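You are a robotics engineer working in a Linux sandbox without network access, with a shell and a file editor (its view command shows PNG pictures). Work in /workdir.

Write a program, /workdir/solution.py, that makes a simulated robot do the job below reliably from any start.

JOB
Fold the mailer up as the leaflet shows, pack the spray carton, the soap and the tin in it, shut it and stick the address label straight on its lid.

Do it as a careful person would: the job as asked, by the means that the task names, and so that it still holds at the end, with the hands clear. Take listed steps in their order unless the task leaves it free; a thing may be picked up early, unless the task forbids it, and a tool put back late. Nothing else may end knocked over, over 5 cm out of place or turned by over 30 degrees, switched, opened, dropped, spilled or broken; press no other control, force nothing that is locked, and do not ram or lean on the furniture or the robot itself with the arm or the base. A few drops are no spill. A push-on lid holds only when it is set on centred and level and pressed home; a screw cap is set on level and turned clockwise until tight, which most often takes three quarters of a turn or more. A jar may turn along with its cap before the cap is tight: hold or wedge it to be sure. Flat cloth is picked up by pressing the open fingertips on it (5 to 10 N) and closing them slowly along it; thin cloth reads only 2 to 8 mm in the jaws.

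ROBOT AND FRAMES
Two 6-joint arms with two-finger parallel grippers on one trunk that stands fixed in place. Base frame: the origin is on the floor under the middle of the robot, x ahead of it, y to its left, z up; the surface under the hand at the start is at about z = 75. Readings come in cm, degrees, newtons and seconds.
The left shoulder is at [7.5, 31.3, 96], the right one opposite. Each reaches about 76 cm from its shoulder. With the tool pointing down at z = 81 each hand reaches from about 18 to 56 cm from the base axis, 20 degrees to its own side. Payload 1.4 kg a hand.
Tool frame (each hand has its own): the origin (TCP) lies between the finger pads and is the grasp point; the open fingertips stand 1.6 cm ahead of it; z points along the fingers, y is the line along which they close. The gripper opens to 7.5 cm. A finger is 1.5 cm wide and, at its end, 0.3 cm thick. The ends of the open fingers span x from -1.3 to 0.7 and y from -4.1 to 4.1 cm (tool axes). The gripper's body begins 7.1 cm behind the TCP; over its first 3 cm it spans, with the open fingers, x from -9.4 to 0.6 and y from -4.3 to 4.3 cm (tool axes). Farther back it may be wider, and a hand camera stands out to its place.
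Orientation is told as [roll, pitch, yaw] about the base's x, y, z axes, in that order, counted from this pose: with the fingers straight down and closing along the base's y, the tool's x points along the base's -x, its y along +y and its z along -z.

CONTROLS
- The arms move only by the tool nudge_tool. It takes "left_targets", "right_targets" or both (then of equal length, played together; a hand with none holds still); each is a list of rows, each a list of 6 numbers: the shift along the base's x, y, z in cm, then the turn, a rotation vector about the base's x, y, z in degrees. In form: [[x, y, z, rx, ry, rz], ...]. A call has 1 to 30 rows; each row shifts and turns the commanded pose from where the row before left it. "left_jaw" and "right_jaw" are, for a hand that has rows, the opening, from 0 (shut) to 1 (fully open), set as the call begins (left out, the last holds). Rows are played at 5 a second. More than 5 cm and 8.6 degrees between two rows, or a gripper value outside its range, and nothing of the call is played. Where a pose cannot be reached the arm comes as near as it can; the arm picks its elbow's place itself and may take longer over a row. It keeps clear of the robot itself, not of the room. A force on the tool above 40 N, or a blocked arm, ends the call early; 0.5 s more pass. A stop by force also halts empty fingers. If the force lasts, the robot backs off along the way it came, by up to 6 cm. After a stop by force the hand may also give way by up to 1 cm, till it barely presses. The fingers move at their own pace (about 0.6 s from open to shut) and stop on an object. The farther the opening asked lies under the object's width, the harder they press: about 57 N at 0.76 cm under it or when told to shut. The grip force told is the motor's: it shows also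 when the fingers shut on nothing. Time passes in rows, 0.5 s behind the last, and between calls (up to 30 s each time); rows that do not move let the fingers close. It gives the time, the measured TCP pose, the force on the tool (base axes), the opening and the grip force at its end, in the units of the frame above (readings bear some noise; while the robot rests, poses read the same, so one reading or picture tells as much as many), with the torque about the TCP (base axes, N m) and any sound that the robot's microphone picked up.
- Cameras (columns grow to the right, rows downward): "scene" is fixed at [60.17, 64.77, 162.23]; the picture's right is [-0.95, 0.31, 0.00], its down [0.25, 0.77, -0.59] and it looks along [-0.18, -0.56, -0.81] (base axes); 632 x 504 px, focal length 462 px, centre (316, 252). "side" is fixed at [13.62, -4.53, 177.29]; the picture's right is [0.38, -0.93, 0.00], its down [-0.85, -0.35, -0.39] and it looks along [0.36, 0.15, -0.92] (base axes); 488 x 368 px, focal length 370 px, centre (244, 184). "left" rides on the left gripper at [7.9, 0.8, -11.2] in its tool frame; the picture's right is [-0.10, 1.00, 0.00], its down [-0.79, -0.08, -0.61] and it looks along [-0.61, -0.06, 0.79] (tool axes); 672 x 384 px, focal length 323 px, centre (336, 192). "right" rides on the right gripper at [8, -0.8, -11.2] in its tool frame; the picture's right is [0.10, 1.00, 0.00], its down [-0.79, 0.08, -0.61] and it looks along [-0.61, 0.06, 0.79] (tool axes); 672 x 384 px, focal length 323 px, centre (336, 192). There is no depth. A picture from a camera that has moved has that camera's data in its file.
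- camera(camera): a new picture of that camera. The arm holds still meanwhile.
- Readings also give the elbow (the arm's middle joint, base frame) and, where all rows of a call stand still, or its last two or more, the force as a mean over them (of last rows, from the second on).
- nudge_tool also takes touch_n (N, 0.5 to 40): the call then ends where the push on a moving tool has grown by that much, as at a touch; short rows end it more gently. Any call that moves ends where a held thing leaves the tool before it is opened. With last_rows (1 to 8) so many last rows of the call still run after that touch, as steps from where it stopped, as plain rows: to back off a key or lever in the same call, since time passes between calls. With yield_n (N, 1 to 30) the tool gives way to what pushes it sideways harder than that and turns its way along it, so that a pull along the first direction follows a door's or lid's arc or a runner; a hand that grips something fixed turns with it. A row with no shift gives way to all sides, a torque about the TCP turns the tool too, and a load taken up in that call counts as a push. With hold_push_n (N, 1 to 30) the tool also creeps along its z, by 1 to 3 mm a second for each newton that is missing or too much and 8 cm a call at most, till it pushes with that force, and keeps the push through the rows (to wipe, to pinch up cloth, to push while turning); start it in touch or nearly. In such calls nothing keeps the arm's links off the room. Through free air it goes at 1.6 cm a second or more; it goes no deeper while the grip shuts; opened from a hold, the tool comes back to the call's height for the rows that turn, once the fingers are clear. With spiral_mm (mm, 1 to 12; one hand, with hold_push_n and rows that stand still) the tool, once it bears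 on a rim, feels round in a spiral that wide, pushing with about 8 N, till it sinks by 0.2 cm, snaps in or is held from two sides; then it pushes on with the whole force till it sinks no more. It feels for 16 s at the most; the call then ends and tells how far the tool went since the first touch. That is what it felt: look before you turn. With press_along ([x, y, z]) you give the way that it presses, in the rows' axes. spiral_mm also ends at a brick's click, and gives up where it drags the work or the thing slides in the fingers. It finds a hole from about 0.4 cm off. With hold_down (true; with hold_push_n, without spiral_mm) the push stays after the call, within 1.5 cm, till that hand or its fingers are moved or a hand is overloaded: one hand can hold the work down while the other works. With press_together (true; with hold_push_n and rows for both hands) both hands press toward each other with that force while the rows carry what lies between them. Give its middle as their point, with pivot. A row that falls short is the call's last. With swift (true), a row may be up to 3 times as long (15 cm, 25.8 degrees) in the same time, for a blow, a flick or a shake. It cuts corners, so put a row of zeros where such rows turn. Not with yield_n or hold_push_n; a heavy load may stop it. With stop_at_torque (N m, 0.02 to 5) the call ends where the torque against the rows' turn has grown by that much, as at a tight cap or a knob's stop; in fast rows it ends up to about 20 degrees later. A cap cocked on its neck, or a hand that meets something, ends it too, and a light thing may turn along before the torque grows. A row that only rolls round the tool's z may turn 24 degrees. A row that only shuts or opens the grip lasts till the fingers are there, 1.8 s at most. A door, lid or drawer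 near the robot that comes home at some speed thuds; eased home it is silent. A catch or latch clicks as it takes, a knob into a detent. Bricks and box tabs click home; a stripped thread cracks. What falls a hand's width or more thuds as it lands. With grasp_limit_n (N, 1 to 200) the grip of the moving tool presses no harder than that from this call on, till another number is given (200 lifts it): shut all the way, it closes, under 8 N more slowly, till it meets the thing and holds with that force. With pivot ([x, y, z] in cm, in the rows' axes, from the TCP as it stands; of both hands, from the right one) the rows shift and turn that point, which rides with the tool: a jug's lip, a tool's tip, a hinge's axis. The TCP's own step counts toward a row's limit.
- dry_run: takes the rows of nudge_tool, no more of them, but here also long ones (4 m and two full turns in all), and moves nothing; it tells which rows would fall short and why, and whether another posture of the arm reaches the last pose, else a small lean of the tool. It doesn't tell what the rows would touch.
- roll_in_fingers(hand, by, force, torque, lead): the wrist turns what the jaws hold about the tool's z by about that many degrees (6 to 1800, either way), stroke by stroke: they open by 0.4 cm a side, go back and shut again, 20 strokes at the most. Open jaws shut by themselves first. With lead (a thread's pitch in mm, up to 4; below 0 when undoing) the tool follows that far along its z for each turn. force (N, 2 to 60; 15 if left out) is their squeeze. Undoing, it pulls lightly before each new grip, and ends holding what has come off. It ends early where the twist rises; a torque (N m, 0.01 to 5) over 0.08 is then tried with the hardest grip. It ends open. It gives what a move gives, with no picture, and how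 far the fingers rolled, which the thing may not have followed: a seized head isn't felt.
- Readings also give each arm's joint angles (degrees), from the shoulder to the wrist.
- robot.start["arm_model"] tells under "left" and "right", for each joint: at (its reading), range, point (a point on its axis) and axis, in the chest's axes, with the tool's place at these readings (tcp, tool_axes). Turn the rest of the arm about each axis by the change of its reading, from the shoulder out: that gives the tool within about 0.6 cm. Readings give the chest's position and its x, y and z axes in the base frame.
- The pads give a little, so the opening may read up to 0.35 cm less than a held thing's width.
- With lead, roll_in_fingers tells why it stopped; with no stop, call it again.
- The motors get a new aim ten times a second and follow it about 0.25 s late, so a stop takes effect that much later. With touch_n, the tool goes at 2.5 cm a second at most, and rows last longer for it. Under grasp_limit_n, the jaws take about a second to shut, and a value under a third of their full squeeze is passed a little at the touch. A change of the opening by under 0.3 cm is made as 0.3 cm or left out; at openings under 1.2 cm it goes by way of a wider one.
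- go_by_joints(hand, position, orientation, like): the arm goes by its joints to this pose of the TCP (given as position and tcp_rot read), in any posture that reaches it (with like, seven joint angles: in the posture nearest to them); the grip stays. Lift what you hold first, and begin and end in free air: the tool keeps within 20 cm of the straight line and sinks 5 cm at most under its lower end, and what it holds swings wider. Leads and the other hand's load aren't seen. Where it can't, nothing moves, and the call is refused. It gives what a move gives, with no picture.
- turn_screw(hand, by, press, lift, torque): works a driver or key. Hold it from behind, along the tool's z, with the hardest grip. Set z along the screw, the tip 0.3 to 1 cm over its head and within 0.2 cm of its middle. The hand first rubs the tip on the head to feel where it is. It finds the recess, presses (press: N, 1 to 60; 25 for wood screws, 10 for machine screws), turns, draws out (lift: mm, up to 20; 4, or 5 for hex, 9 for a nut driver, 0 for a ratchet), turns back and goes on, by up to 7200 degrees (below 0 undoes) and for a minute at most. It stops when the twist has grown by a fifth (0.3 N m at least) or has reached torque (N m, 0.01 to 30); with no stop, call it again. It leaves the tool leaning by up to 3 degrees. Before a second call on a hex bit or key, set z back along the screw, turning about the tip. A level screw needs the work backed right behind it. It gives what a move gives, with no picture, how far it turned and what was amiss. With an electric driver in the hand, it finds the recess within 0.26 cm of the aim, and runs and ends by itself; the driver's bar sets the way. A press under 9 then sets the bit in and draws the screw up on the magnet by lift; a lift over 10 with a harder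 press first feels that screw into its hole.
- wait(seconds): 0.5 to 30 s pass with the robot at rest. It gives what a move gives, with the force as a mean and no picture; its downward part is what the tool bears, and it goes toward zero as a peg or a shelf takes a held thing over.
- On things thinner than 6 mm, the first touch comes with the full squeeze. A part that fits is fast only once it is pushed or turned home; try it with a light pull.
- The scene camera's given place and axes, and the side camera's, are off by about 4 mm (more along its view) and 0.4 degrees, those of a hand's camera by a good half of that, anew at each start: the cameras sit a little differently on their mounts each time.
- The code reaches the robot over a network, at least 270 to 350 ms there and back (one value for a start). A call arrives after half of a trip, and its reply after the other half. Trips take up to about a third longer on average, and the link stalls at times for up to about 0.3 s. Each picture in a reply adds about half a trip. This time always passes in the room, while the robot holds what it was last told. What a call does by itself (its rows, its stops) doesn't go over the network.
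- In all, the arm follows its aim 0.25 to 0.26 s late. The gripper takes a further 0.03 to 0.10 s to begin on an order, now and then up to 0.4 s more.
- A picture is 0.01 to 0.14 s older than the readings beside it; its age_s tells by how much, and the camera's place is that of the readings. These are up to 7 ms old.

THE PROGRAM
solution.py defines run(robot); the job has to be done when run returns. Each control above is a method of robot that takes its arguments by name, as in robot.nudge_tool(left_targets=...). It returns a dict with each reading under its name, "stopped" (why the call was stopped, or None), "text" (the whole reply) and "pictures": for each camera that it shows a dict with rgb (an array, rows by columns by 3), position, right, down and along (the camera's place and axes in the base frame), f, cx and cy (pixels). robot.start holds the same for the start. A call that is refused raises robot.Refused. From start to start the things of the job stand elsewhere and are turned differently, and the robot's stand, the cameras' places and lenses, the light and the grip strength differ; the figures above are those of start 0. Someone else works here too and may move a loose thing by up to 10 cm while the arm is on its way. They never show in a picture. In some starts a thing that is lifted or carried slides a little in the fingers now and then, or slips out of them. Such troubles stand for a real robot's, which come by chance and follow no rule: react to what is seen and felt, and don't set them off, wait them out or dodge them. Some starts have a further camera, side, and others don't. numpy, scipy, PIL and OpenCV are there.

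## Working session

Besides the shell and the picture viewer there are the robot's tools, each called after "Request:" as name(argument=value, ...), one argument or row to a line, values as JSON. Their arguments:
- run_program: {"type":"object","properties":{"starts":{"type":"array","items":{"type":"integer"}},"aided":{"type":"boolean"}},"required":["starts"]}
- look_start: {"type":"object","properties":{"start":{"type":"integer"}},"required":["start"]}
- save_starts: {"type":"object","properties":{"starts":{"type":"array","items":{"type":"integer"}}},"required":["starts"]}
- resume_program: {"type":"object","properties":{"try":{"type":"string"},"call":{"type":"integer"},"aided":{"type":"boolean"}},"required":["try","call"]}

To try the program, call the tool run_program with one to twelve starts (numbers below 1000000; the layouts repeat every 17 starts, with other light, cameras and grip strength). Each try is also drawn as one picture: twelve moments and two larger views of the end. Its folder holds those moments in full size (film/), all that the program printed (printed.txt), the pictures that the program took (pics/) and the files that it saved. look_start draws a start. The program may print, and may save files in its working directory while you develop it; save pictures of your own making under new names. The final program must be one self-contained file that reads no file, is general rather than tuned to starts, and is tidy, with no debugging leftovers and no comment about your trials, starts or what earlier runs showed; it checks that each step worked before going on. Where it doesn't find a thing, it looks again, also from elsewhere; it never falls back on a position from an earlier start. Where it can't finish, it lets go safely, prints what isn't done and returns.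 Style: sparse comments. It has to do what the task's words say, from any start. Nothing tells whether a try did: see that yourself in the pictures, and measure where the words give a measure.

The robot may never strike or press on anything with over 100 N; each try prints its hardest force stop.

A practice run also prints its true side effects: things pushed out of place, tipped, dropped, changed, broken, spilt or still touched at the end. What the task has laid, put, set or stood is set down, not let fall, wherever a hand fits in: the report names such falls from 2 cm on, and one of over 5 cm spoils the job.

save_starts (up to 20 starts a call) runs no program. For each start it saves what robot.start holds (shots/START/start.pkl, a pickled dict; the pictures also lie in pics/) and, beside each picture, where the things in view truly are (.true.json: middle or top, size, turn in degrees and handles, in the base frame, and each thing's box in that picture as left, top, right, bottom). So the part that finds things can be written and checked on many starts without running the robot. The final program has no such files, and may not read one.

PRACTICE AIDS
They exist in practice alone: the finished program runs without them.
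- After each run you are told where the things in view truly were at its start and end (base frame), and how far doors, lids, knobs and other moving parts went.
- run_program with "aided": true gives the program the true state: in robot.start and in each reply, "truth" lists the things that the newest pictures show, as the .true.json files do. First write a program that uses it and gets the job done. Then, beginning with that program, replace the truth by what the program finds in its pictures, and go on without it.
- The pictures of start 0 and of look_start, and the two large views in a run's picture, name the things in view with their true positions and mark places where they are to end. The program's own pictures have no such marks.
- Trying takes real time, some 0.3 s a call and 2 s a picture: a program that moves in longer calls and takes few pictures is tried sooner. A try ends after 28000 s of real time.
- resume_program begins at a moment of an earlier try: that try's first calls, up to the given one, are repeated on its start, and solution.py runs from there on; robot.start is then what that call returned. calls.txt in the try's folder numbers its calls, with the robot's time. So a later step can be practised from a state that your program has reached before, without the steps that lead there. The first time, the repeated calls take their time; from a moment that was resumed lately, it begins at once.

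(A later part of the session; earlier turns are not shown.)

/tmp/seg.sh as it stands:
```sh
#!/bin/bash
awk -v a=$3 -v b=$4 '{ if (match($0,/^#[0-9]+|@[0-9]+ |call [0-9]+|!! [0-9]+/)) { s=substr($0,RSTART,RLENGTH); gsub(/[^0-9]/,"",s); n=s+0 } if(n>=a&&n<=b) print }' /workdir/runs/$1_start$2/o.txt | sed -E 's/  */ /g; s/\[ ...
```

```bash
cd /workdir; cat dev/src/a_base.py dev/src/d_look.py dev/src/d_move.py
```

```text
"""Fold a mailer, pack three things in it, shut it and stick the address label on.

Lengths are in cm, angles in degrees, forces in N. Moves are given in the mailer's frame:
u away from the robot, v to the left, z up from the table. A side is 1 (left) or -1 (right).
"""
import contextlib
import copy
import re
import cv2
import numpy as np
from scipy.spatial.transform import Rotation

TABLE=75.
X,Y,Z=np.eye(3)
ZERO=np.zeros(3)
SIDES=(1,-1)
HAND={1:'left',-1:'right'}
DOWN=np.diag([-1.,1,-1])
TIP=np.array([.1,0,1.6])
JOINTS=[0,1,3,4,5,6]
STIFFNESS=np.array([75,80,80,13,10.5,10])
PLAY=np.array([.22,.03,.08,.05,.05,0])

class Failed(Exception):
    """A step did not work."""

def vec(*a): return np.array(a,float)
def norm(v): return float(np.linalg.norm(v))
def unit(v): return np.asarray(v,float)/(norm(v)+1e-9)
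def sind(a): return np.sin(np.radians(a))
def cosd(a): return np.cos(np.radians(a))
def heading(v): return float(np.degrees(np.arctan2(v[1],v[0])))
def wrap(a,period=360): return (a+period/2)%period-period/2
def spin(axis,angle):
    x,y,z=axis; K=np.array([[0,-z,y],[z,0,-x],[-y,x,0]])
    return np.eye(3)+sind(angle)*K+(1-cosd(angle))*K@K
def rz(angle): return spin(Z,angle)
def rotvec(R): return Rotation.from_matrix(R).as_rotvec(degrees=True)
def rotmat(v): return spin(unit(v),norm(v))
def tool(yaw,du=0,dv=0):
    """Fingers down, turned by yaw, their tips leaning toward +u by du and toward +v by dv."""
    a,b=spin(Y,-du),spin(X,dv)
    return (a@b if abs(sind(yaw))>.7 else b@a)@rz(yaw)@DOWN

class Arm:
    """Kinematics at the fingertips, allowing for joint offsets, friction and compliance."""
    def __init__(s,start,name):
        m=start['arm_model'][name]; chest=vec(*start['chest position'])
        side=1 if name=='left' else -1; s.name,s.lean,s.middle=name,vec(.2*side,-.9,0),vec(38,15*side,85)
        s.at=np.array(m['at'])[JOINTS]; s.limits=np.array(m['range'],float)[JOINTS]; s.limits[2,0]=34
        s.points=np.array(m['point'])[JOINTS]+chest; s.axes=[unit(m['axis'][j]) for j in JOINTS]
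        s.R=Rotation.from_matrix(np.array(m['tool_axes']).T).as_matrix(); s.tip=m['tcp']+chest+s.R@TIP
        s.bias=np.zeros(17); s.contact=ZERO; s.sync(start)
    def fk(s,q,true=True):
        """Fingertips, tool axes, and the joints' points and axes: as they truly lie, or as they are read."""
        R,t,points,axes=np.eye(3),ZERO,[],[]
        if true:
            R=rotmat(vec(*s.bias[9:11],0)+s.lean); t=s.bias[6:9]+s.middle-R@s.middle; q=q+s.bias[:6]
        for point,axis,angle in zip(s.points,s.axes,q-s.at):
            points.append(R@point+t); axes.append(R@axis)
            Q=spin(axis,angle); t=R@(point-Q@point)+t; R=R@Q
        return R@s.tip+t,R@s.R,np.array(points),np.array(axes)
    def ik(s,p,R,q,margin=2,true=True):
        """The joint angles that come nearest to a pose, and the miss."""
        low,high=s.limits[:,0]+margin,s.limits[:,1]-margin
        for _ in range(30):
            p0,R0,points,axes=s.fk(q,true)
            e=np.r_[p-p0,15*np.radians(rotvec(R@R0.T))]
            if norm(e)<.005: break
            J=np.vstack([np.cross(axes,p0-points).T,15*axes.T])
            for _ in range(2):
                d=np.degrees(np.linalg.solve(J.T@J+.3*np.eye(6),J.T@e)); J*=~((q<=low)&(d<0)|(q>=high)&(d>0))
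            if norm(d)<.002: break
            q=np.clip(q+d*min(1,20/np.abs(d).max()),low,high)
        return q,norm(e)
    def solve(s,p,R,tolerance=.15):
        q,miss=s.ik(p,R,s.q)
        if miss>tolerance: raise Failed(f'the {s.name} hand cannot reach {p.round()}')
        return q
    def read(s,reply):
        R=Rotation.from_euler('xyz',reply[s.name+'_tcp_rot'],degrees=True).as_matrix()@DOWN
        return reply[s.name+'_position']+R@TIP,R
    def motors(s,reply): return s.ik(*s.read(reply),np.array(reply[s.name+'_joint angles'])[JOINTS],-3,False)[0]
    def joints(s,reply):
        q=s.motors(reply)
        return q-PLAY*np.tanh((s.sent-q)/.2)
    def sync(s,reply):
        """Start afresh from where the arm is, as the robot does after a stop."""
        s.command=s.read(reply); s.q=s.sent=s.motors(reply)
        s.goal=s.fk(s.q)[:2]; s.lag=np.zeros(6); s.force=ZERO
    def trim(s,reply):
        """Take up half of what the hand misses its goal by in free air."""
        p,R=s.fk(s.joints(reply))[:2]; shift,turn=p-s.goal[0],rotvec(R@s.goal[1].T)
        if norm(shift)<1.8 and norm(turn)<7: s.command=s.command[0]+shift/2,rotmat(turn/2)@s.command[1]
    def posture(s,p,R): return s.ik(p,R,s.q*(np.arange(6)<5))[0]
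    def plan(s,way,step,turn):
        """Poses at even steps along a way. Wide turns go round the way that the wrist allows."""
        poses=[]; (p0,R0),F0=s.goal,s.force
        for p,R,F in way:
            legs=[(p,R,F)]
            if norm(rotvec(R@R0.T))>110: legs.insert(0,((p+p0)/2,s.fk((s.posture(p0,R0)+s.posture(p,R))/2)[1],F0))
            for p,R,F in legs:
                r=rotvec(R@R0.T); n=int(max(norm(p-p0)/step,norm(r)/turn,norm(F-F0)/3)-1e-6)+1
                poses+=[(p0+(p-p0)*k/n,rotmat(r*k/n)@R0,F0+(F-F0)*k/n) for k in range(1,n+1)]
                p0,R0,F0=p,R,F
        return poses
    def row(s,p,R,F):
        """The row that brings the fingertips to p, R while they push with F."""
        q=s.solve(p,R,5); p,R,points,axes=s.fk(q)
        band=vec(.36,.45+.016*norm((points[3]-points[1])[:2]),.38,.5,.42,.42)+PLAY
        s.lag=np.clip(s.lag+10*(q-s.q),-band,band); s.q,s.goal,s.force=q,(p,R),F
        load=np.cross(axes,p-points)@F+np.cross(axes,R@s.contact)@Z*F[2]
        s.sent=q+s.lag+np.degrees(load/100/STIFFNESS)
        p,R=s.fk(s.sent,False)[:2]; p0,R0=s.command; tcp=p0-R0@TIP
        d=np.r_[p-R@TIP-tcp,rotvec(R@R0.T)]; d/=max(1,norm(d[:3])/4.9,norm(d[3:])/8.5)
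        R=rotmat(d[3:])@R0; s.command=(tcp+d[:3]+R@TIP,R)
        return d.tolist()

def hand_parts(gap):
    """Corners of the convex parts of a hand in its own axes, from the fingertips."""
    def block(xs,ys,depth): return [(x-.1,y,-depth) for x in xs for y in ys]
    def finger(side,sections): return [p for d,x in sections for p in block((-x,.6),(side*gap/2,side*(gap/2+.17+.32*min(d,7.7))),d)]
    parts=[finger(side,sections) for side in SIDES for sections in (((0,.4),(4,3.3)),((4,3.3),(6,5.4)),((6,5.4),(7.7,9.4),(8.7,9.4)))]
    parts.append([p for d in (8.7,11.5) for p in block((-9.4,.6),(-4.3,4.3),d)])
    parts.append([(-4.5+r*cosd(a),r*sind(a),-d) for d,r in ((11.5,3),(24,3.7)) for a in range(0,360,45)])
    parts.append([p for d in (13.2,14.6) for p in block((-2,8),(-.7,.7),d)])
    parts.append([p for d in (12.3,15.6) for p in block((7.1,10.3),(-2.2,2.2),d)])
    return [np.array(part) for part in parts]
def hand_points(p,R,gap):
    share=np.linspace(0,1,7)[:,None,None,None]
    return p+np.vstack([(part[:,None]*share+part*(1-share)).reshape(-1,3) for part in hand_parts(gap)])@R.T
def distance(points,blocks):
    """The least distance of points from blocks, each given by its axes, middle and half sizes."""
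    return min([np.linalg.norm(np.maximum(np.abs((points-c)@R)-half,0),axis=-1).min() for R,c,half in blocks],default=99.)
def blocks_of(body):
    if isinstance(body,Mailer):
        return [(R,t+R@(corners.max(0)+corners.min(0))/2,np.ptp(corners,axis=0)/2+.15*Z) for corners,R,t,_ in body.faces()]
    R,c=body.axes(),body.origin(); half=vec(*body.size)/2
    if isinstance(body,Label): return [(R,c+R@vec(4.3,0,3.75),vec(6,5.9,3.8)),(R,c+7.4*Z,vec(4,3,.2))]
    return [(R,c+half[2]*Z,half)]
def reaching(side,p,yaw=0,least=5):
    """A hand pointing down at p, leaning back toward its shoulder as far as the distance asks."""
    out=vec(p[0]-6,p[1]-30*side,0); lean=np.interp(norm(out)+.5*max(p[2]-TABLE-8,0),[30,45,56,65],[least,max(least,9),27,46])
    return spin(unit(np.cross(out,Z)),lean)@tool(yaw)

class Watcher(Rig):
    """Keeps track of the mailer and of the other things on the table."""
    def survey(s):
        """Find the flat mailer, calibrate arms and cameras on its outline, then find all else."""
        spread=dict(x=3,y=3,yaw=8); s.firm=set(); s.things={}
        for _ in range(3):
            s.frame(0,0,0)
            s.play({HAND[side]:[(vec(25,5+24*side,19),tool(-20*side))] for side in SIDES},jaw=0,step=4,turn=8)
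            views=s.look(*s.fixed,*s.arms)
            mailer=fit(search(Mailer(x=38.,y=5.),views,21,54,3),views,spread,(4,3,2,1.5,1,.6,.4),True)
            x,y=np.clip(mailer['x'],32,42),np.clip(mailer['y'],-8,16)
            for u,v,z,yaw,du,out in ((31-x,None,20,0,15,0),(3,22,15,-85,0,15),(7,15,13,-35,20,25),(-2,15,13,60,10,25),(-4,10,12,0,25,10)):
                s.play({HAND[side]:[(vec(x+u,y+v*side if v else 38*side,z),tool(yaw*side,du,-out*side))] for side in SIDES},step=4,turn=8)
                views+=s.look(*s.arms)
            mailer=fit(mailer,views,spread,(2.5,2,1.5,1,.6,.4,.3),True)
            if mailer.support[1]>.85: break
            for bias in s.bias.values(): bias[:]=0
        else: raise Failed('the flat mailer was not found')
        for arm in s.arms.values(): arm.goal=arm.fk(arm.q)[:2]
        s.adopt(mailer); s.foot=80; s.table=np.uint8(np.abs(Plan.GRID[0]-44)<29)
        for kind in GOODS+(Label,): s.find(kind,views)
        s.measure_table(Plan(views,0))
    def adopt(s,mailer): s.mailer=mailer; s.frame(mailer['x'],mailer['y'],mailer['yaw'])
    def measure_table(s,plan):
        """Mark the table's top, and find its front edge and the foot of the leaflet that stands at its back."""
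        known=Plan.raster(sum(map(blocks_of,[s.mailer,*s.things.values()]),[]),1.5)
        bare=plan.seen&(known==0); warm=warmth(plan.rgb); middle=np.s_[50:100,70:210]
        wood=np.where(bare,np.sign(warm-.5*np.median(warm[middle][bare[middle]])),0)
        front=np.cumsum(wood[:70,70:210].sum(1)).argmin()
        back=int(np.median(np.cumsum(cv2.blur((wood+known)[100:145,120:170],(11,1)),0).argmax(0)))+100
        s.edge,s.foot=plan.CORNER[0]+plan.CELL*vec(front,back)
        s.table=cv2.medianBlur(np.uint8((wood>0)|(known>0)),13); s.table[:front]=s.table[back:]=0
    def sight(s,kind,views,guess=None):
        """The best match for a thing in the pictures, or None. A match near the guess counts for more."""
        on_table=cv2.dilate(s.table,np.ones((7,7),'u1'))
        areas=[on_table]+[on_table*Plan.around(guess.origin(),radius) for radius in (13,3) if guess]
        starts=[thing for thing,likeness in Plan(views,kind.size[2]).spot(kind,areas) if likeness>.4]+[guess]*bool(guess)
        fits=[fit(thing,views,dict(x=1,y=1,yaw=10),(1,.7,.5,.3,.3)) for thing in starts]
        def merit(thing): return np.prod(thing.support)/(2 if guess and norm(thing.origin()-guess.origin())>13 else 1)
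        return max([thing for thing in fits if thing.support[0]>15 and thing.support[1]>.45],key=merit,default=None)
    def find(s,kind,views,guess=None):
        """Find a thing in the pictures; failing that, look for it from elsewhere."""
        spots=[vec(x,kind.side*y,TABLE+18) for x,y in ((31,38),(42,28),(30,16),(40,44),(30,-16),(31,-38))]
        if guess: spots.insert(0,vec(max(guess['x']-7,27),guess['y'],TABLE+16))
        while not (thing:=s.sight(kind,views,guess)):
            if not spots: raise Failed(f'the {kind.name} was not found')
            p=spots.pop(0); side=1 if p[1]>0 else -1; h=HAND[side]; R=reaching(side,p,0,4); blocks=s.obstacles()
            if s.rooms(h,[(p,R)],7.5,blocks)[0]>1: s.travel(h,p,R,7.5,blocks,s.roundabout(h,p),jaw=7.5); views=s.look(h,*s.fixed)
        s.things[kind]=thing
        return thing
    def locate(s,expected={},hands=HAND.values()):
        """Measure the mailer's place and creases, and move the frame to it.

        expected gives the creases that were just worked: an angle, or the least, likeliest and greatest.
        """
        views=s.look(*s.fixed,*hands); guess=s.mailer.posed({k:np.median(a) for k,a in expected.items()})
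        spread=dict(x=1.5,y=1.5,yaw=5); spread.update({k:1 if k in s.firm else 10 if k in expected else 4 for k in guess.pose if k in CUT})
        def agreement(mailer): return sum(v.agreement(mailer) for v in views)
        def refine(mailer):
            for v in views: v.error[:]=0; v.place()
            mailer=fit(mailer,views,spread); spans={k:a for k,a in expected.items() if np.ndim(a)}
            for k,(least,likely,greatest) in spans.items():
                angles=[mailer[k],*np.arange(least,greatest+1,6.)]
                mailer=max((mailer.posed({k:a}) for a in angles),key=lambda m:agreement(m)-.03*abs(m[k]-likely))
            return fit(mailer,views,spread,(.8,.5,.3)) if spans else mailer
        mailer=refine(guess)
        if mailer.support[1]<.7: mailer=max(mailer,refine(search(guess,views,12,22.5)),key=agreement)
        s.adopt(mailer)
        return mailer
    def park(s,*sides):
        """Lift hands clear, to where their cameras overlook the mailer."""
        ways={}
        for side in sides or SIDES:
            p=s.aim(HAND[side])[0]; spot=s.origin+vec(-6,22*side,18); spot[0]=np.clip(spot[0],25,36)
            ways[HAND[side]]=[vec(*p[:2],max(p[2],12)),(s.local(spot),s.axes.T@reaching(side,spot,-15*side))]
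        s.play(ways,step=4,turn=8,free=True)
    def let_go(s):
        """Set down what is carried, open both hands and draw them back."""
        for side,h in HAND.items():
            if h==s.carrier: s.go(h,s.aim(h)[0]*[1,1,0]+.5*Z,touch_n=8); s.carrier=None
            s.go(h,s.aim(h)); s.grip(h,min(s.gap(h)+3.5,7.5)); p,R=s.aim(h)
            if abs(p[1])<20 or p[2]<12: s.go(h,p-7*R[:,2]+2*Z,step=1.5)
        s.park()
    def insist(s,step):
        """Repeat a step till it tells that it has worked."""
        for _ in range(3):
            if step(): return
            s.let_go(); s.locate()
        raise Failed(f'{step.__name__} did not work in three tries')
    def obstacles(s,*but):
        leaning=spin(Y,30); leaflet=(leaning,vec(s.foot,10,TABLE)+leaning@vec(5,0,15),vec(5,30,20))
        shelf=(np.eye(3),vec(0,0,TABLE),vec(17,70,13)); shoulders=[(np.eye(3),vec(6,30*side,90),vec(7,7,15)) for side in SIDES]
        return [leaflet,shelf]+shoulders+[b for body in (s.mailer,*s.things.values()) if type(body) not in but for b in blocks_of(body)]
    def rooms(s,h,poses,gap,blocks):
        """A hand's distance from the blocks in a row of base frame poses; below zero where it cannot follow."""
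        arm=copy.copy(s.arms[h]); arm.q=arm.posture(*poses[0][:2]); rooms=np.full(len(poses),-1.)
        for k,(p,R,*_) in enumerate(poses):
            try: arm.q=arm.solve(p,R)
            except Failed: break
            rooms[k]=min(distance(hand_points(p,R,gap),blocks),1.5)
        return rooms
    def travel(s,h,p,R,gap,blocks,vias=([],),load=0,**options):
        """Go to a pose of the base frame by the first of some ways that keeps the hand and its load clear."""
        def room(way):
            poses=arm.plan([(p,R,ZERO) for p,R in way],3,15); rooms=s.rooms(h,poses,gap,blocks)
            if load: rooms=np.minimum(rooms,[distance(p+circle(load),blocks) for p,_,_ in poses])
            return rooms.min()+rooms.mean()/10
        arm=s.arms[h]; start,turned=arm.goal; middle=arm.fk((arm.q+arm.posture(p,R))/2)[1]; ways=[]
        for via in vias:
            for style,ending in ((R,1),(middle,2),(middle,1),(tool(0,10),1),(tool(0,10),2),(turned,1)):
                ways.append([(at,turned if norm((at-start)[:2])<1 else style if len(via)-k>=ending else R) for k,at in enumerate(via)]+[(p,R)])
        best=(-9,)
        for way in ways:
            best=max(best,(room(way),way),key=lambda option:option[0])
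            if best[0]>1.6: break
        return s.hover(h,*[(s.local(p),s.axes.T@R) for p,R in best[1]],**options)
    def roundabout(s,h,p):
        """Ways to a place: straight, or wide of the box."""
        side=1 if h=='left' else -1; start=s.arms[h].goal[0]; up=vec(*start[:2],max(start[2],TABLE+12.5))
        return [[up]]+[[up,s.mailer.origin()+vec(u,v*side,13)] for u,v in ((-3,24),(5,29),(-8,20),(5,36))]
# What the work sweeps through, as (least u, greatest u, greatest |v|), at the height of the goods and of the feeder.
FLAT_LOW,FLAT_HIGH=((-13,30,15),(-6,14,24.5),(-2,4,27),(6,11,19)),((-8,10,29),(10,18,23),(18,30,15))
ROLL_LOW,ROLL_HIGH=((-18,7,19),(-6,6,24.5),(-3,1,28.5)),((-16,4,37),(4,8,25))
WORK_X=41.5
SHUTTING=(41,1)
def overlook(p,R):
    """A place above p from which the hand's camera sees all round it."""
    back=3*(R[:,0]-R[:,2])
    return vec(max(p[0]+back[0],min(p[0],26)),p[1]+back[1],12.5)
def zone(at,spans): return [(np.eye(3),vec(at[0]+(a+b)/2,at[1],TABLE),vec((b-a)/2,v,9)) for a,b,v in spans]

class Arranger(Watcher):
    """Slides the mailer and the goods to where both hands can work on them."""
    def choose_places(s):
        """Choose places for creasing and for rolling the side walls that keep the hands clear of the feeder."""
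        feeder=Plan.raster(blocks_of(s.things[Label]),1.5)
        def beside(x,spans,ys): return x,min(ys,key=lambda y:(feeder&Plan.raster(zone((x,y),spans))).sum())
        s.creasing=beside(np.clip(s.foot-30.5,30,max(35.5,s.edge+9)),FLAT_HIGH,range(3,13))
        s.rolling=beside(WORK_X,ROLL_HIGH,range(s.creasing[1],19))
        s.packing=WORK_X,min(s.rolling[1],10); s.swept=zone(s.creasing,FLAT_LOW)+zone(s.packing,ROLL_LOW+((0,12,19),))
        s.swept+=zone((WORK_X,s.creasing[1]),ROLL_LOW[:2])+zone(s.rolling,ROLL_LOW[:2])
        for t in np.linspace(0,1,6): s.swept+=blocks_of(s.dragged(t))
    def dragged(s,t):
        """The mailer part of the way to where it is creased; it keeps to the left, away from the feeder."""
        x,y=s.creasing[0]-s.mailer['x'],s.creasing[1]-s.mailer['y']
        return s.mailer.posed(dict(x=s.mailer['x']+x*t,y=s.mailer['y']+y*(min(2*t,1) if y>0 else t),yaw=s.mailer['yaw']*(1-t)))
    def berth(s,thing,slack):
        """The nearest place in a straight line at which a thing is out of the way and easy to pick up."""
        others=[b for kind in GOODS if kind is not type(thing) and kind in s.things for b in blocks_of(s.things[kind])]
        feeder=Plan.raster(blocks_of(s.things[Label]),2); x,y=Plan.GRID; here=thing.origin()
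        solid=Plan.raster(others)|feeder; reach=np.hypot(x-6,y-30*thing.side); edges=Plan.leeway(thing,1-s.table)
        margin=np.min([Plan.leeway(thing,solid)-3,Plan.leeway(thing,Plan.raster(s.swept))-1,edges-1,51-reach,x-s.nearest,y*thing.side-5],0)
        if margin[tuple(Plan.cell(here))]>-slack: return None
        passage=np.minimum(Plan.leeway(thing,solid|Plan.raster(blocks_of(s.mailer))),edges+1)
        cost=np.hypot(x-here[0],y-here[1])-12*np.minimum(margin,1.5); least=min(passage[tuple(Plan.cell(here))]-.4,.7)
        for k in cost.argsort(None)[:3000]:
            goal=vec(x.flat[k],y.flat[k],TABLE)
            if passage[tuple(Plan.cell(np.linspace(here,goal,40)).T)].min()>=least: return goal if norm(goal-here)>1.5 else None
    def approach(s,kind,pose,gap):
        """Hover over a thing and measure it anew, till it is found where it was expected."""
        h=HAND[kind.side]; s.frame(0,0,0)
        for _ in range(4):
            was=s.things[kind]; p,R=pose(was); p=s.world(overlook(p,R))
            s.travel(h,p,R,gap,s.obstacles(),s.roundabout(h,p),jaw=gap,grasp_limit_n=200)
            thing=s.find(kind,s.look(h),was)
            if norm(thing.origin()-was.origin())>2: continue
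            p,R=pose(thing); s.hover(h,(p+4.5*Z,R)); was,thing=thing,s.find(kind,s.look(h),thing)
            if norm(thing.origin()-was.origin())<1.5: return thing
        raise Failed(f'the {kind.name} would not stay put')
    def slide(s,kind,slack):
        """Slide one of the goods to its berth under the fingertips."""
        h=HAND[kind.side]
        def on_top(at,turn): return vec(*at[:2],kind.size[2]),reaching(kind.side,at,heading(at-vec(6,30*kind.side,0))+turn,4*(at[0]>27))
        def contact(thing):
            """Where to press on a thing, and the hand's turn that leaves it room."""
            at=thing.origin()+X*np.clip(24-thing['x'],0,1.2); blocks=s.obstacles(kind)
            def room(turn): p,R=on_top(at,turn); return s.rooms(h,[(s.world(p+z*Z),R) for z in (0,5,10)],2,blocks).min()-abs(turn)/200
            return at,max((0,45,-45,75,-75),key=room)
        for _ in range(3):
            if s.berth(s.things[kind],slack) is None: break
            thing=s.approach(kind,lambda thing:on_top(*contact(thing)),2); goal=s.berth(thing,slack); slack=max(slack,.5)
            if goal is None: break
            at,turn=contact(thing); shift=goal-thing.origin(); p,R=on_top(at,turn); push=3*unit(shift)-6*Z
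            s.go(h,(p+1.2*Z,R),p,(p,R,-6*Z),step=.8)
            s.go(h,*[(*on_top(at+shift*t,turn),push) for t in (.25,.5,.75,1)],step=1,turn=3,still=1)
            s.go(h,s.aim(h),s.aim(h)[0]+6*Z); s.find(kind,s.look(h),thing.posed(dict(x=goal[0],y=goal[1])))
        s.go(h,s.aim(h)[0]*[1,1,0]+max(s.aim(h)[0][2],13)*Z); s.adopt(s.mailer)
    def clear_table(s):
        s.choose_places(); s.nearest=29
        for _ in range(2):
            for kind in GOODS:
                if s.berth(s.things[kind],.5) is not None: s.slide(kind,0)
    def drag(s):
        """Slide the flat mailer under two fingertips."""
        def at(side,t,push=0):
            def spot(t): m=s.dragged(t); return m.origin()+m.axes()@vec(u,13*side,.3)
            return s.local(spot(t)),s.axes.T@reaching(side,spot(t),0,3),push*(.55*s.axes.T@unit(spot(t)-spot(t-.01))-Z)
        for attempt in range(7):
            u=8.5 if s.mailer['x']-13*abs(sind(s.mailer['yaw']))<30 else 0
            s.play({HAND[side]:[(at(side,0)[0]+z*Z,at(side,0)[1]) for z in (12,6)] for side in SIDES},jaw=0,step=3.5,turn=8,free=True)
            was=s.origin; s.locate()
            if norm(s.origin-was)>1.5: continue
            if norm(s.origin[:2]-s.creasing)<1.2+.2*attempt and abs(s.mailer['yaw'])<3+.5*attempt: return s.park()
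            s.play({HAND[side]:[at(side,0)[0]+1.3*Z,at(side,0),(*at(side,0)[:2],-8*Z)] for side in SIDES},step=.9)
            s.play({HAND[side]:[at(side,t,8) for t in np.linspace(0,1,9)[1:]] for side in SIDES},step=1,turn=3,still=1)
            s.play({HAND[side]:[at(side,1),at(side,1)[0]+4*Z] for side in SIDES}); s.adopt(s.dragged(1))
        raise Failed('the mailer would not slide')
```

```bash
cd /workdir; cat dev/h.py; cat /tmp/g1.py /tmp/g2.py
```

```text
"""Dev harness: builds /tmp/main.py from dev/src, logs, checkpoints, resumes."""
import sys,os,glob,pickle,copy,re,types,json,time,traceback,numpy as np
np.set_printoptions(precision=2,suppress=True,linewidth=170)
def source(): return '\n'.join(open(f).read() for f in sorted(glob.glob('/workdir/dev/src/*.py')))
M=types.ModuleType('main'); sys.modules['main']=M
for f in sorted(glob.glob('/workdir/dev/src/*.py')): exec(compile(open(f).read(),f,'exec'),M.__dict__)
NAMES={'front wall':'front','back wall':'back','lid':'lid','tuck flap':'tuck'}
for w,sg in(('left',1),('right',-1)):
    for a,b in(('front ear','front ear'),('back ear','back ear'),('lid wing','wing'),('outer wall','outer'),('wall top','top'),('inner wall','inner')): NAMES[f'{w} {a}']=(b,sg)
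def short(k): return k if isinstance(k,str) else 'lr'[k[1]<0]+''.join(w[0] for w in k[0].split()[:-1])+k[0].split()[-1][:3]
_let=M.Watcher.let_go
def let_go(g):
    if isinstance(g.robot,Spy): g.robot.say('== let go call',g.robot.n,'|',g.robot.state())
    _let(g)
M.Watcher.let_go=let_go
def true_pose(T):
    if 'mailer' not in T: return {}
    m=T['mailer']; p=dict(x=m['centre'][0],y=m['centre'][1],yaw=M.wrap(m['yaw']+90))
    for n,t in T.items():
        if 'now' in t and n[7:] in NAMES: p[NAMES[n[7:]]]=t['now']
    return p
class Spy:
    def __init__(s,robot,n=0):
        s.robot=robot; s.n=n; s.T={}; s.age={}; s.shown={}; s.f=open('o.txt','w'); s.log=[]; s.start=robot.start; s.Refused=robot.Refused; s.take(robot.start,True); s.t0=time.time(); s.tp=0
    def say(s,*a): print(*a,file=s.f); s.f.flush()
    def take(s,r,first=False):
        extra=[l[:170] for l in r['text'].split('\n') if not re.match(r't:|taken|left_|right_|chest|truth|stops so far|.*joints allow',l)]
        if extra and not first: s.say('   !!',s.n,extra)
        for t in r.get('truth') or []: s.T[t['name']]=t; s.age[t['name']]=s.n
        s.t=r.get('t',getattr(s,'t',0)); return r
    def __getattr__(s,name):
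        def call(**k):
            t=time.time(); r=getattr(s.robot,name)(**k); s.n+=1; s.tp+=(time.time()-t)*(name=='camera'); return s.take(r)
        return call
    def state(s):
        p=true_pose(s.T); new={short(k):round(v) for k,v in p.items() if k not in('x','y','yaw')}; old=s.__dict__.get('stated',{}); s.stated=new
        return ' '.join(f'{k}={v}' for k,v in sorted(new.items()) if abs(v-old.get(k,0))>1)+(f" @{p['x']},{p['y']},{round(p['yaw'])}" if p else '')
    def changes(s):
        p=true_pose(s.T); new={short(k):round(v) for k,v in p.items() if k not in('x','y','yaw')}
        if p: new['@']=(p['x'],p['y'],round(p['yaw']),s.T['mailer']['tilt'])
        out=' '.join(f'{k}={v}' for k,v in sorted(new.items()) if v!=s.shown.get(k,0)); s.shown=new
        return out
def line():
    return [f.lineno for f in traceback.extract_stack() if '/src/' in f.filename and 'c_rig' not in f.filename][-1:]
def light(g): return types.SimpleNamespace(arms=copy.deepcopy(g.arms),bias=copy.deepcopy(g.bias),last={k:v for k,v in g.last.items() if k not in('pictures','text','truth')})
_play,_grip,_View=M.Rig.play,M.Rig.grip,M.View.__init__
def play(g,ways,*a,**k):
    ok=_play(g,ways,*a,**k); spy=g.robot
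    if isinstance(spy,Spy):
        c=spy.changes()
        for h in ways:
            if 'leant' in g.last['text'] and h==list(ways)[0]: g.look(*g.fixed)
            spy.say(f'#{spy.n} L{line()[0] if line() else 0}',h[0],np.round(g.aim(h)[0],1),'e',np.round(g.tip(h)-g.aim(h)[0],1),'F',np.round(g.axes.T@g.last[h+'_wrist_force']).astype(int),'g',g.gap(h),'|',c); c=''
    return ok
def grip(g,h,*a,**k):
    r=_grip(g,h,*a,**k)
    if isinstance(g.robot,Spy): g.robot.say(f'#{g.robot.n} grip',h[0],r,g.last[h+'_grip_force'],g.robot.changes())
    return r
def view(v,name,picture,g):
    _View(v,name,picture,g); spy=getattr(g,'robot',None)
    if isinstance(spy,Spy): v.n=spy.n; spy.log.append(dict(n=spy.n,name=name,pic={k:x for k,x in picture.items() if k!='rgb'},rig=light(g),T=dict(spy.T),age=dict(spy.age),mailer=copy.deepcopy(getattr(g,'mailer',None))))
M.Rig.play,M.Rig.grip,M.View.__init__=play,grip,view
_locate,_find=M.Watcher.locate,M.Watcher.find
def locate(g,*a,**k):
    m=_locate(g,*a,**k); spy=g.robot
    if isinstance(spy,Spy):
        p=true_pose(spy.T); off=' '.join(f'{short(k)}:{m[k]:.0f}/{v:.0f}' for k,v in p.items() if k not in('x','y','yaw') and abs(m[k]-v)>5)
        if p.get('front',0)>76 and not g.firm: off+=f" | F {m['front']:.1f}/{p['front']} B {m['back']:.1f}/{p['back']}"
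        spy.say(f'  @{spy.n} L{line()[0]} at',np.round([m['x'],m['y'],m['yaw']],1),'err',np.round([m[k]-p.get(k,m[k]) for k in('x','y','yaw')],1),m.support[0],round(m.support[1],2),off)
    return m
def find(g,kind,*a,**k):
    m=_find(g,kind,*a,**k); spy=g.robot
    if isinstance(spy,Spy):
        t=spy.T.get(kind.name); spy.say(f'  @{spy.n} {kind.name[:5]}',np.round([m['x'],m['y'],m['yaw']],1),'err',t and np.round([m['x']-t['centre'][0],m['y']-t['centre'][1],M.wrap(m['yaw']-t['yaw']-90*(kind is M.Label),180)*(kind is not M.Tin)],1),m.support[0],round(m.support[1],2))
    return m
M.Watcher.locate,M.Watcher.find=locate,find
_see=M.Labeller.see_label
def see(g,*a):
    m=_see(g,*a); spy=g.robot
    if isinstance(spy,Spy):
        t=spy.T.get('address label'); p=true_pose(spy.T)
        spy.say(f' label {spy.n}',m and (np.round(g.local(m.origin()+m.axes()@M.X*M.PINCH),1),float(round(m['yaw']-g.mailer['yaw'],1)),round(m['pitch']),round(m['roll']),m.support[0],round(m.support[1],2)),'true',t and (np.round(M.rz(-p['yaw'])@(np.array(t['centre'])-[p['x'],p['y'],75]),1),round(M.wrap(t['yaw']+90-p['yaw']),1)))
    return m
M.Labeller.see_label=see
def folder(run,start=''): return glob.glob(f'/workdir/runs/{int(run):03d}_start{start}'+'*'*(start==''))[0]
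def load_log(d):
    L=pickle.load(open(d+'/log.pkl','rb')); fs=sorted((f for f in glob.glob(d+'/pics/*.png')),key=lambda f:int(os.path.basename(f).split('_')[0]))
    for e,f in zip(L,fs[len(fs)-len(L):]): e['file']=f; assert e['name'] in f
    return L
def load_view(dirname,e,bias=None):
    import cv2
    rig=e['rig']; rig.gap=lambda h:rig.last[h+'_finger_gap']
    if bias is not None: rig.bias=bias
    for h,a in rig.arms.items(): a.bias=rig.bias[h]; sg=1 if h=='left' else -1; a.lean,a.middle=M.vec(.2*sg,-.9,0),M.vec(38,15*sg,85)
    v=M.View(e['name'],dict(e['pic'],rgb=cv2.imread(e['file'])[...,::-1]),rig); v.n=e['n']
    return v
def lookup(start):
    for f in sorted(glob.glob('/workdir/runs/*/hist.pkl'),reverse=True):
        if int(f.split('/')[-2][:3])<84: break
        try: H=pickle.load(open(f,'rb'))
        except Exception: continue
        for call,(i,g,T) in H.items():
            if abs(g.last['t']-start['t'])<8 and all(np.abs(np.subtract(g.last[k],start[k])).max()<.06 for k in('left_position','right_position')): return call,i,g,T
    raise SystemExit('no mark')
def flat_steps(g): return [(f.__name__,*a) for _,L in g.steps() for f,*a in L]
def drive(robot,stop=None,steps=None,blind=False):
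    spy=Spy(robot); marks={}; first=0
    if robot.start['t']>1:
        spy.n,first,g,spy.T=lookup(robot.start); g.robot=spy; g.carrier=None
    else:
        g=M.Job(spy)
        if blind: g.fixed=['scene']; spy.say('== no side camera')
    def mark(i):
        c=copy.copy(g); c.robot=None; c.views=None; c.last={k:v for k,v in g.last.items() if k!='pictures'}; marks[spy.n]=copy.deepcopy((i,c,spy.T))
    try:
        L=steps or flat_steps(g)[first:]
        for i,(name,*args) in enumerate(L):
            if stop in (name,*[getattr(a,'__name__',0) for a in args]): break
            mark(first+i); spy.say('==',getattr(name,'__name__',name),*[getattr(a,'name',getattr(a,'__name__',a)) for a in args],'call',spy.n,'t',round(spy.t),'|',spy.state())
            (getattr(g,name) if isinstance(name,str) else lambda *a:name(g,*a))(*args)
        else: i+=1
        mark(first+i); spy.say('== end call',spy.n,'t',round(spy.t),'real',round(time.time()-spy.t0),'|',spy.state())
    except Exception as e: spy.say('== EXC call',spy.n,repr(e),[f'{f.name}:{f.lineno}' for f in traceback.extract_tb(e.__traceback__)[1:] if f.name not in('play','go','hover','perform','row','solve')],'|',spy.state())
    finally: pickle.dump(spy.log,open('log.pkl','wb')); pickle.dump(marks,open('hist.pkl','wb'))
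class Fake:
    class Refused(Exception): pass
    def __init__(s,n):
        s.start=pickle.load(open(f'/workdir/shots/{n}/start.pkl','rb')); s.n=n
        s.T={t['name']:t for f in glob.glob(f'/workdir/shots/{n}/pics/*.true.json') for t in json.load(open(f))['things']}
        s.r=dict(s.start,text='t:',stopped=None); s.arm={h:M.Arm(s.start,h) for h in('left','right')}
    def nudge_tool(s,**k):
        r=s.r=dict(s.r)
        for h,a in s.arm.items():
            p,R=a.read(r); p=p-R@M.TIP; q=np.array(r[h+'_joint angles'])[M.JOINTS]
            for d in k.get(h+'_targets',[]): p=p+d[:3]; R=M.rotmat(d[3:])@R; q=a.ik(p+R@M.TIP,R,q,0,False)[0]
            r[h+'_position']=p; r[h+'_tcp_rot']=M.Rotation.from_matrix(R@M.DOWN).as_euler('xyz',degrees=True); r[h+'_joint angles']=np.insert(q,2,0)
            if h+'_jaw' in k: r[h+'_finger_gap']=7.5*k[h+'_jaw']
        return r
    def camera(s,camera): return dict(s.r,pictures=s.start['pictures'])
    def wait(s,seconds): return s.r
import sys,glob,re,pickle; sys.path.insert(0,'/workdir/dev'); import h,numpy as np
M=h.M
for d in sorted(glob.glob('/workdir/runs/'+sys.argv[1]+'_*')):
    txt=open(d+'/o.txt').read(); m=re.search(r'== place_box.*call (\d+)',txt); m2=re.search(r'== insist shut call (\d+)',txt)
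    if not m2: continue
    L=pickle.load(open(d+'/log.pkl','rb')); out=''
    for name,size in(('spray carton',(10.5,3.4)),('soap',(7,4.6)),('tin',(0,0))):
        E=[e for e in L if e['age'].get(name)==e['n']==e['age'].get('mailer') and e['n']<=int(m2[1])]
        e=E[-1]; p=h.true_pose(e['T']); t=e['T'][name]; c=M.rz(-p['yaw'])@(np.array(t['centre'])-[p['x'],p['y'],75]); a=t['yaw']-p['yaw']
        pts=np.array([c+M.rz(a)@[x*size[0]/2,y*size[1]/2,0] for x in(-1,1) for y in(-1,1)]); r=2.3*(name=='tin')
        out+=f"{name[:3]}{e['n']-int(m[1]):+4d} u {pts[:,0].min()-r:4.1f}..{pts[:,0].max()+r:4.1f} v {pts[:,1].min()-r:4.1f}..{pts[:,1].max()+r:4.1f} z{c[2]:.1f}|"
    lids=[re.search(r'lid=(\d+)',l) for l in txt[m2.start():].split('\n') if re.match(r'#\d+ L(69|7[0-2]) l',l)]
    print(d[-3:],out,*[l[1] if l else '-' for l in lids])
import sys,glob,re,pickle; sys.path.insert(0,'/workdir/dev'); import h,numpy as np
M=h.M
for d in sorted(glob.glob('/workdir/runs/'+sys.argv[1]+'_*')):
    txt=open(d+'/o.txt').read(); m=re.search(r'== pack spray carton call (\d+)',txt); m2=re.search(r'== pack soap call (\d+)',txt)
    if not m2: continue
    seg=txt[m.start():m2.start()]; k=re.findall(r'@(\d+) L\d+ at .*? err \[(.*?)\]',seg)[-1]; n=int(k[0])
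    L=h.load_log(d); e=[e for e in L if e['name']=='left' and n-3<=e['n']<=n][-1]; v=h.load_view(d,e); r=e['rig']; a=r.arms['left']
    tip,R=a.fk(a.joints(r.last))[:2]; p=h.true_pose(e['T']); Q=M.rz(-p['yaw']); t=e['T']['spray carton']
    x,y,z=tip-[0,0,75]+[0,0,-1.1]; yaw=e['mailer']['yaw']+90
    f=M.fit(M.Carton(x=x,y=y,z=z+.4,yaw=yaw),[v],dict(x=.5,y=1,z=.3,yaw=3,pitch=5,roll=3),(1.5,1,.7,.5,.3,.3)); c=f.origin()+f.axes()@M.Z*.9
    def rel(e):
        p=h.true_pose(e['T']); return M.rz(-p['yaw'])@(np.array(e['T']['spray carton']['centre'])-[p['x'],p['y'],75])
    E=[e for e in L if e['age'].get('spray carton')==e['n']==e['age'].get('mailer') and e['n']>n+3]
    print(d[-3:],'inhand true',Q@(t['centre']-tip),t['tilt'],'fit',Q@(c-tip),f.support[0],round(f.support[1],2),'boxerr',k[1].split()[1],'lag',re.findall(r'L29 l .*? e (\[.*?\])',seg)[-1].split()[-2],'placed',rel(E[0])[:2],'later',rel([x for x in E if x['n']<n+110][-1])[:2])
```

```bash
cd /workdir; grep -n '^== ' runs/119_start176/o.txt | cut -c1-160; /tmp/seg.sh 119 176 232 285
```

```text
1:== no side camera
2:== survey call 0 t 0 |  @27.8,7.2,2
19:== clear_table call 19 t 22 |  @27.8,7.2,2
47:== drag call 46 t 74 |  @27.8,7.2,2
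62:== raise_flaps 1 call 58 t 94 |  @33.0,10.9,2
88:== raise_flaps -1 call 86 t 146 | lbear=96 linn=22 @33.0,10.9,2
114:== insist crease_back call 114 t 200 | rbear=96 rinn=18 @33.1,10.9,3
155:== insist fold_front call 147 t 264 | back=46 lbear=89 rbear=89 @41.2,12.0,0
212:== insist bar_walls call 217 t 396 | front=70 lfear=104 rfear=103 rtop=4 @41.9,11.8,0
260:== roll_wall -1 call 265 t 469 | back=88 front=86 lbear=88 lfear=100 @40.8,18.0,0
272:== seat_wall -1 call 276 t 494 | back=78 front=91 lbear=86 lfear=93 rfear=93 rinn=110 rout=89 rtop=49 @41.3,18.1,0
346:== EXC call 349 Failed('the tabs did not click home') ['seat_wall:217'] | back=81 rfear=90 rinn=114 rtop=66 @41.6,17.9,0
#232 grip r 0.19 58.2 @=(41.9, 11.9, 0, 3)
#233 L128 l [4 9.4 5.3] e [-0.3 0.2 0.1] F [4 0 0] g 0.19 | @=(41.6, 12.0, 0, 3) rbear=90
#233 L128 r [4 -9.4 5.3] e [-0.2 0.4 0] F [4 3 0] g 0.19 | 
#234 L227 l [3.8 15.6 5.3] e [-0.5 0.5 -0.1] F [1 -1 0] g 0.19 | @=(41.0, 18.5, -1, 1) lbear=91 rbear=88
#234 L227 r [3.7 -3.2 5.3] e [-0.7 0.6 -0.3] F [-2 -2 2] g 0.19 | 
#235 L128 l [2.3 9.4 4.4] e [-1 0.1 -0.5] F [0 2 9] g 0.19 | @=(40.6, 18.1, 0, 0) lbear=90 rbear=89
#235 L128 r [2.3 -9.4 4.4] e [-0.7 0.3 -0.6] F [1 3 4] g 0.19 | 
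#236 L146 r [2.3 -9.4 4.4] e [-0.7 0.2 -0.4] F [2 3 -3] g 0.19 | 
#237 grip r 1.99 0.0 
#238 L147 r [3.3 -9.4 5.3] e [0.2 -0.1 0] F [-3 -6 -1] g 1.99 | 
#239 grip r 0.19 59.2 @=(40.6, 18.0, 0, 0) back=91 rbear=90
#240 L147 r [3.3 -9.4 5.3] e [-0.2 0.4 -0.4] F [0 0 14] g 0.19 | 
#241 L123 l [2.3 9.4 4.4] e [-0.9 0.1 -0.6] F [-2 2 -1] g 0.19 | 
#242 grip l 3.5 0.0 @=(40.7, 18.0, 0, 0)
#243 L124 l [0.3 16.4 13.4] e [-0 -0 0.1] F [-5 -3 -3] g 3.5 | lid=-1
#244 L148 l [-7 15 15] e [0.4 0.1 0.6] F [5 2 1] g 7.49 | 
 @247 L148 at [40.4 18 -0] err [-0.3 -0 -0] 574 0.96 lfear:89/103
#248 L150 l [-1.1 4 8] e [-0.2 -0.4 0] F [0 1 1] g 7.49 | 
#249 L151 l [-1.1 4 6.6] e [-0.2 -0.2 0.4] F [0 0 11] g 7.49 | lfear=110
#250 L156 l [-0.7 4 6.6] e [-0.3 -0.1 0.3] F [-4 -3 13] g 6.67 | front=75 lfear=109
#251 L156 l [-0.3 4 6.4] e [-0.6 0 0.3] F [-7 -2 16] g 5.81 | front=80 lbear=89 lfear=106
#252 L156 l [0.1 4 6.3] e [-0.8 0 0.3] F [-9 -2 18] g 5.04 | front=86 lfear=104
#253 L156 l [0.2 4 6.2] e [-0.8 0.1 0.3] F [-9 -1 17] g 4.68 | front=88 lfear=103 rbear=89
#254 L157 l [0.2 4 6.2] e [-0.8 0.1 0.2] F [-8 -1 21] g 4.66 | lbear=88 lfear=101
#255 L123 r [4.4 -9.4 5.3] e [0.1 0.2 -0] F [-3 -5 1] g 0.19 | 
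#256 grip r 3.5 0.1 
#257 L124 r [2.4 -16.4 14.3] e [0.2 0 0.3] F [-3 0 -3] g 3.5 | 
#258 L163 r [-0.5 -13 14] e [-0.3 0.1 0.1] F [-5 -6 -3] g 0.0 | 
 @261 L173 at [40.6 18.1 -0.4] err [-0.1 0.1 -0.4] 397 0.82 lfear:89/101 | F 88.5/88.1 B 89.7/90.6
#262 L170 l [0.1 3.9 6.2] e [-0.7 0.1 0.3] F [-7 0 22] g 5.11 | @=(40.8, 18.0, 0, 0) back=88 front=86 lfear=100
 @265 L173 at [40.6 18.1 -0.4] err [-0.2 0.1 -0.4] 396 0.82 lfear:89/100 | F 86.8/86.3 B 87.4/87.9
== roll_wall -1 call 265 t 469 | back=88 front=86 lbear=88 lfear=100 @40.8,18.0,0
#266 L191 r [-0.5 -26 1.2] e [0.1 0.1 0.5] F [1 1 3] g 0.0 | back=87 front=87
#267 L193 r [-0.5 -22.3 2.3] e [-0 -0.3 -0.1] F [-1 -2 -2] g 0.0 | @=(40.8, 18.0, -1, 0) rinn=24 rout=1 rtop=5
#268 L193 r [-0.5 -19.9 1.6] e [0.8 -1.1 -0.3] F [-1 -6 4] g 0.0 | @=(40.9, 18.2, -1, 0) back=85 front=90 lfear=103 rinn=34 rout=0 rtop=8
#269 L197 r [-0.5 -12.8 9.4] e [-0 -0.8 -0.3] F [-3 -4 0] g 0.0 | @=(40.6, 18.4, -3, 0) back=80 front=92 lbear=89 lfear=104 rinn=40 rout=49 rtop=14
#270 L198 r [-0.5 -14 8.8] e [0.2 0.1 0.2] F [3 4 1] g 7.46 | back=77 lbear=88 lfear=102 rinn=31 rout=73 rtop=9
#271 L199 r [-0.5 -8.4 6.1] e [0.3 -0.4 0.1] F [-3 -6 3] g 7.46 | rbear=94 rinn=45 rout=91 rtop=50
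#272 L200 r [-0.5 -7.5 5.1] e [0.2 0.1 0] F [-4 -4 3] g 5.76 | front=91 lbear=89 rbear=96 rinn=54 rtop=61
#273 L200 r [-0.5 -7.7 4.2] e [-0.1 0.6 0] F [-3 -6 1] g 4.56 | rbear=93 rinn=68 rout=89 rtop=62
#274 L201 r [3 -8.2 3.6] e [-1.4 0.6 0] F [2 6 0] g 3.79 | @=(41.0, 18.2, -1, 0) lbear=87 lfear=97 rfear=100 rinn=91 rout=90 rtop=55
#275 L202 r [3 -9.5 3.2] e [-0.7 1.1 0.3] F [1 5 -1] g 2.4 | @=(41.3, 18.1, 0, 0) lbear=86 lfear=93 rbear=89 rfear=93 rinn=109 rout=89 rtop=49
#276 grip r 2.38 6.2 back=78 rinn=110
== seat_wall -1 call 276 t 494 | back=78 front=91 lbear=86 lfear=93 rfear=93 rinn=110 rout=89 rtop=49 @41.3,18.1,0
#277 L207 r [3 -9.5 3.2] e [-0.6 1.1 0.4] F [1 5 0] g 2.38 | rtop=48
#278 grip r 0.84 48.2 lfear=92 rbear=90 rfear=90 rinn=124 rout=90 rtop=54
#279 L209 r [3 -9.5 3.2] e [-0.4 0.5 0.4] F [1 8 0] g 1.37 | @=(41.4, 18.1, 1, 0) back=79 front=90 lfear=91 rinn=122 rtop=50
#280 L210 r [3 -9.5 2] e [-0.4 0.4 -0.5] F [-3 3 19] g 1.49 | @=(41.5, 18.0, 1, 0) back=80 lfear=92
#281 L213 r [3 -9.5 2] e [-0.1 0.7 0.1] F [-2 -2 6] g 1.46 | front=89 rtop=51
#282 grip r 2.47 0.5 rinn=117 rtop=48
#283 L213 r [3 -9.5 2] e [-0.5 1.3 -0.4] F [-2 -3 19] g 2.4 | lid=0 rbear=92 rfear=92 rinn=105 rtop=59
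#284 L214 r [3 -9.5 2.2] e [-0.2 1 -0.2] F [2 4 3] g 2.4 | rbear=89 rfear=91 rinn=106 rout=89 rtop=60
#285 L207 r [3 -9.5 3.2] e [-0.3 0.8 0] F [1 2 -2] g 2.4 | rinn=109 rout=90 rtop=53
```

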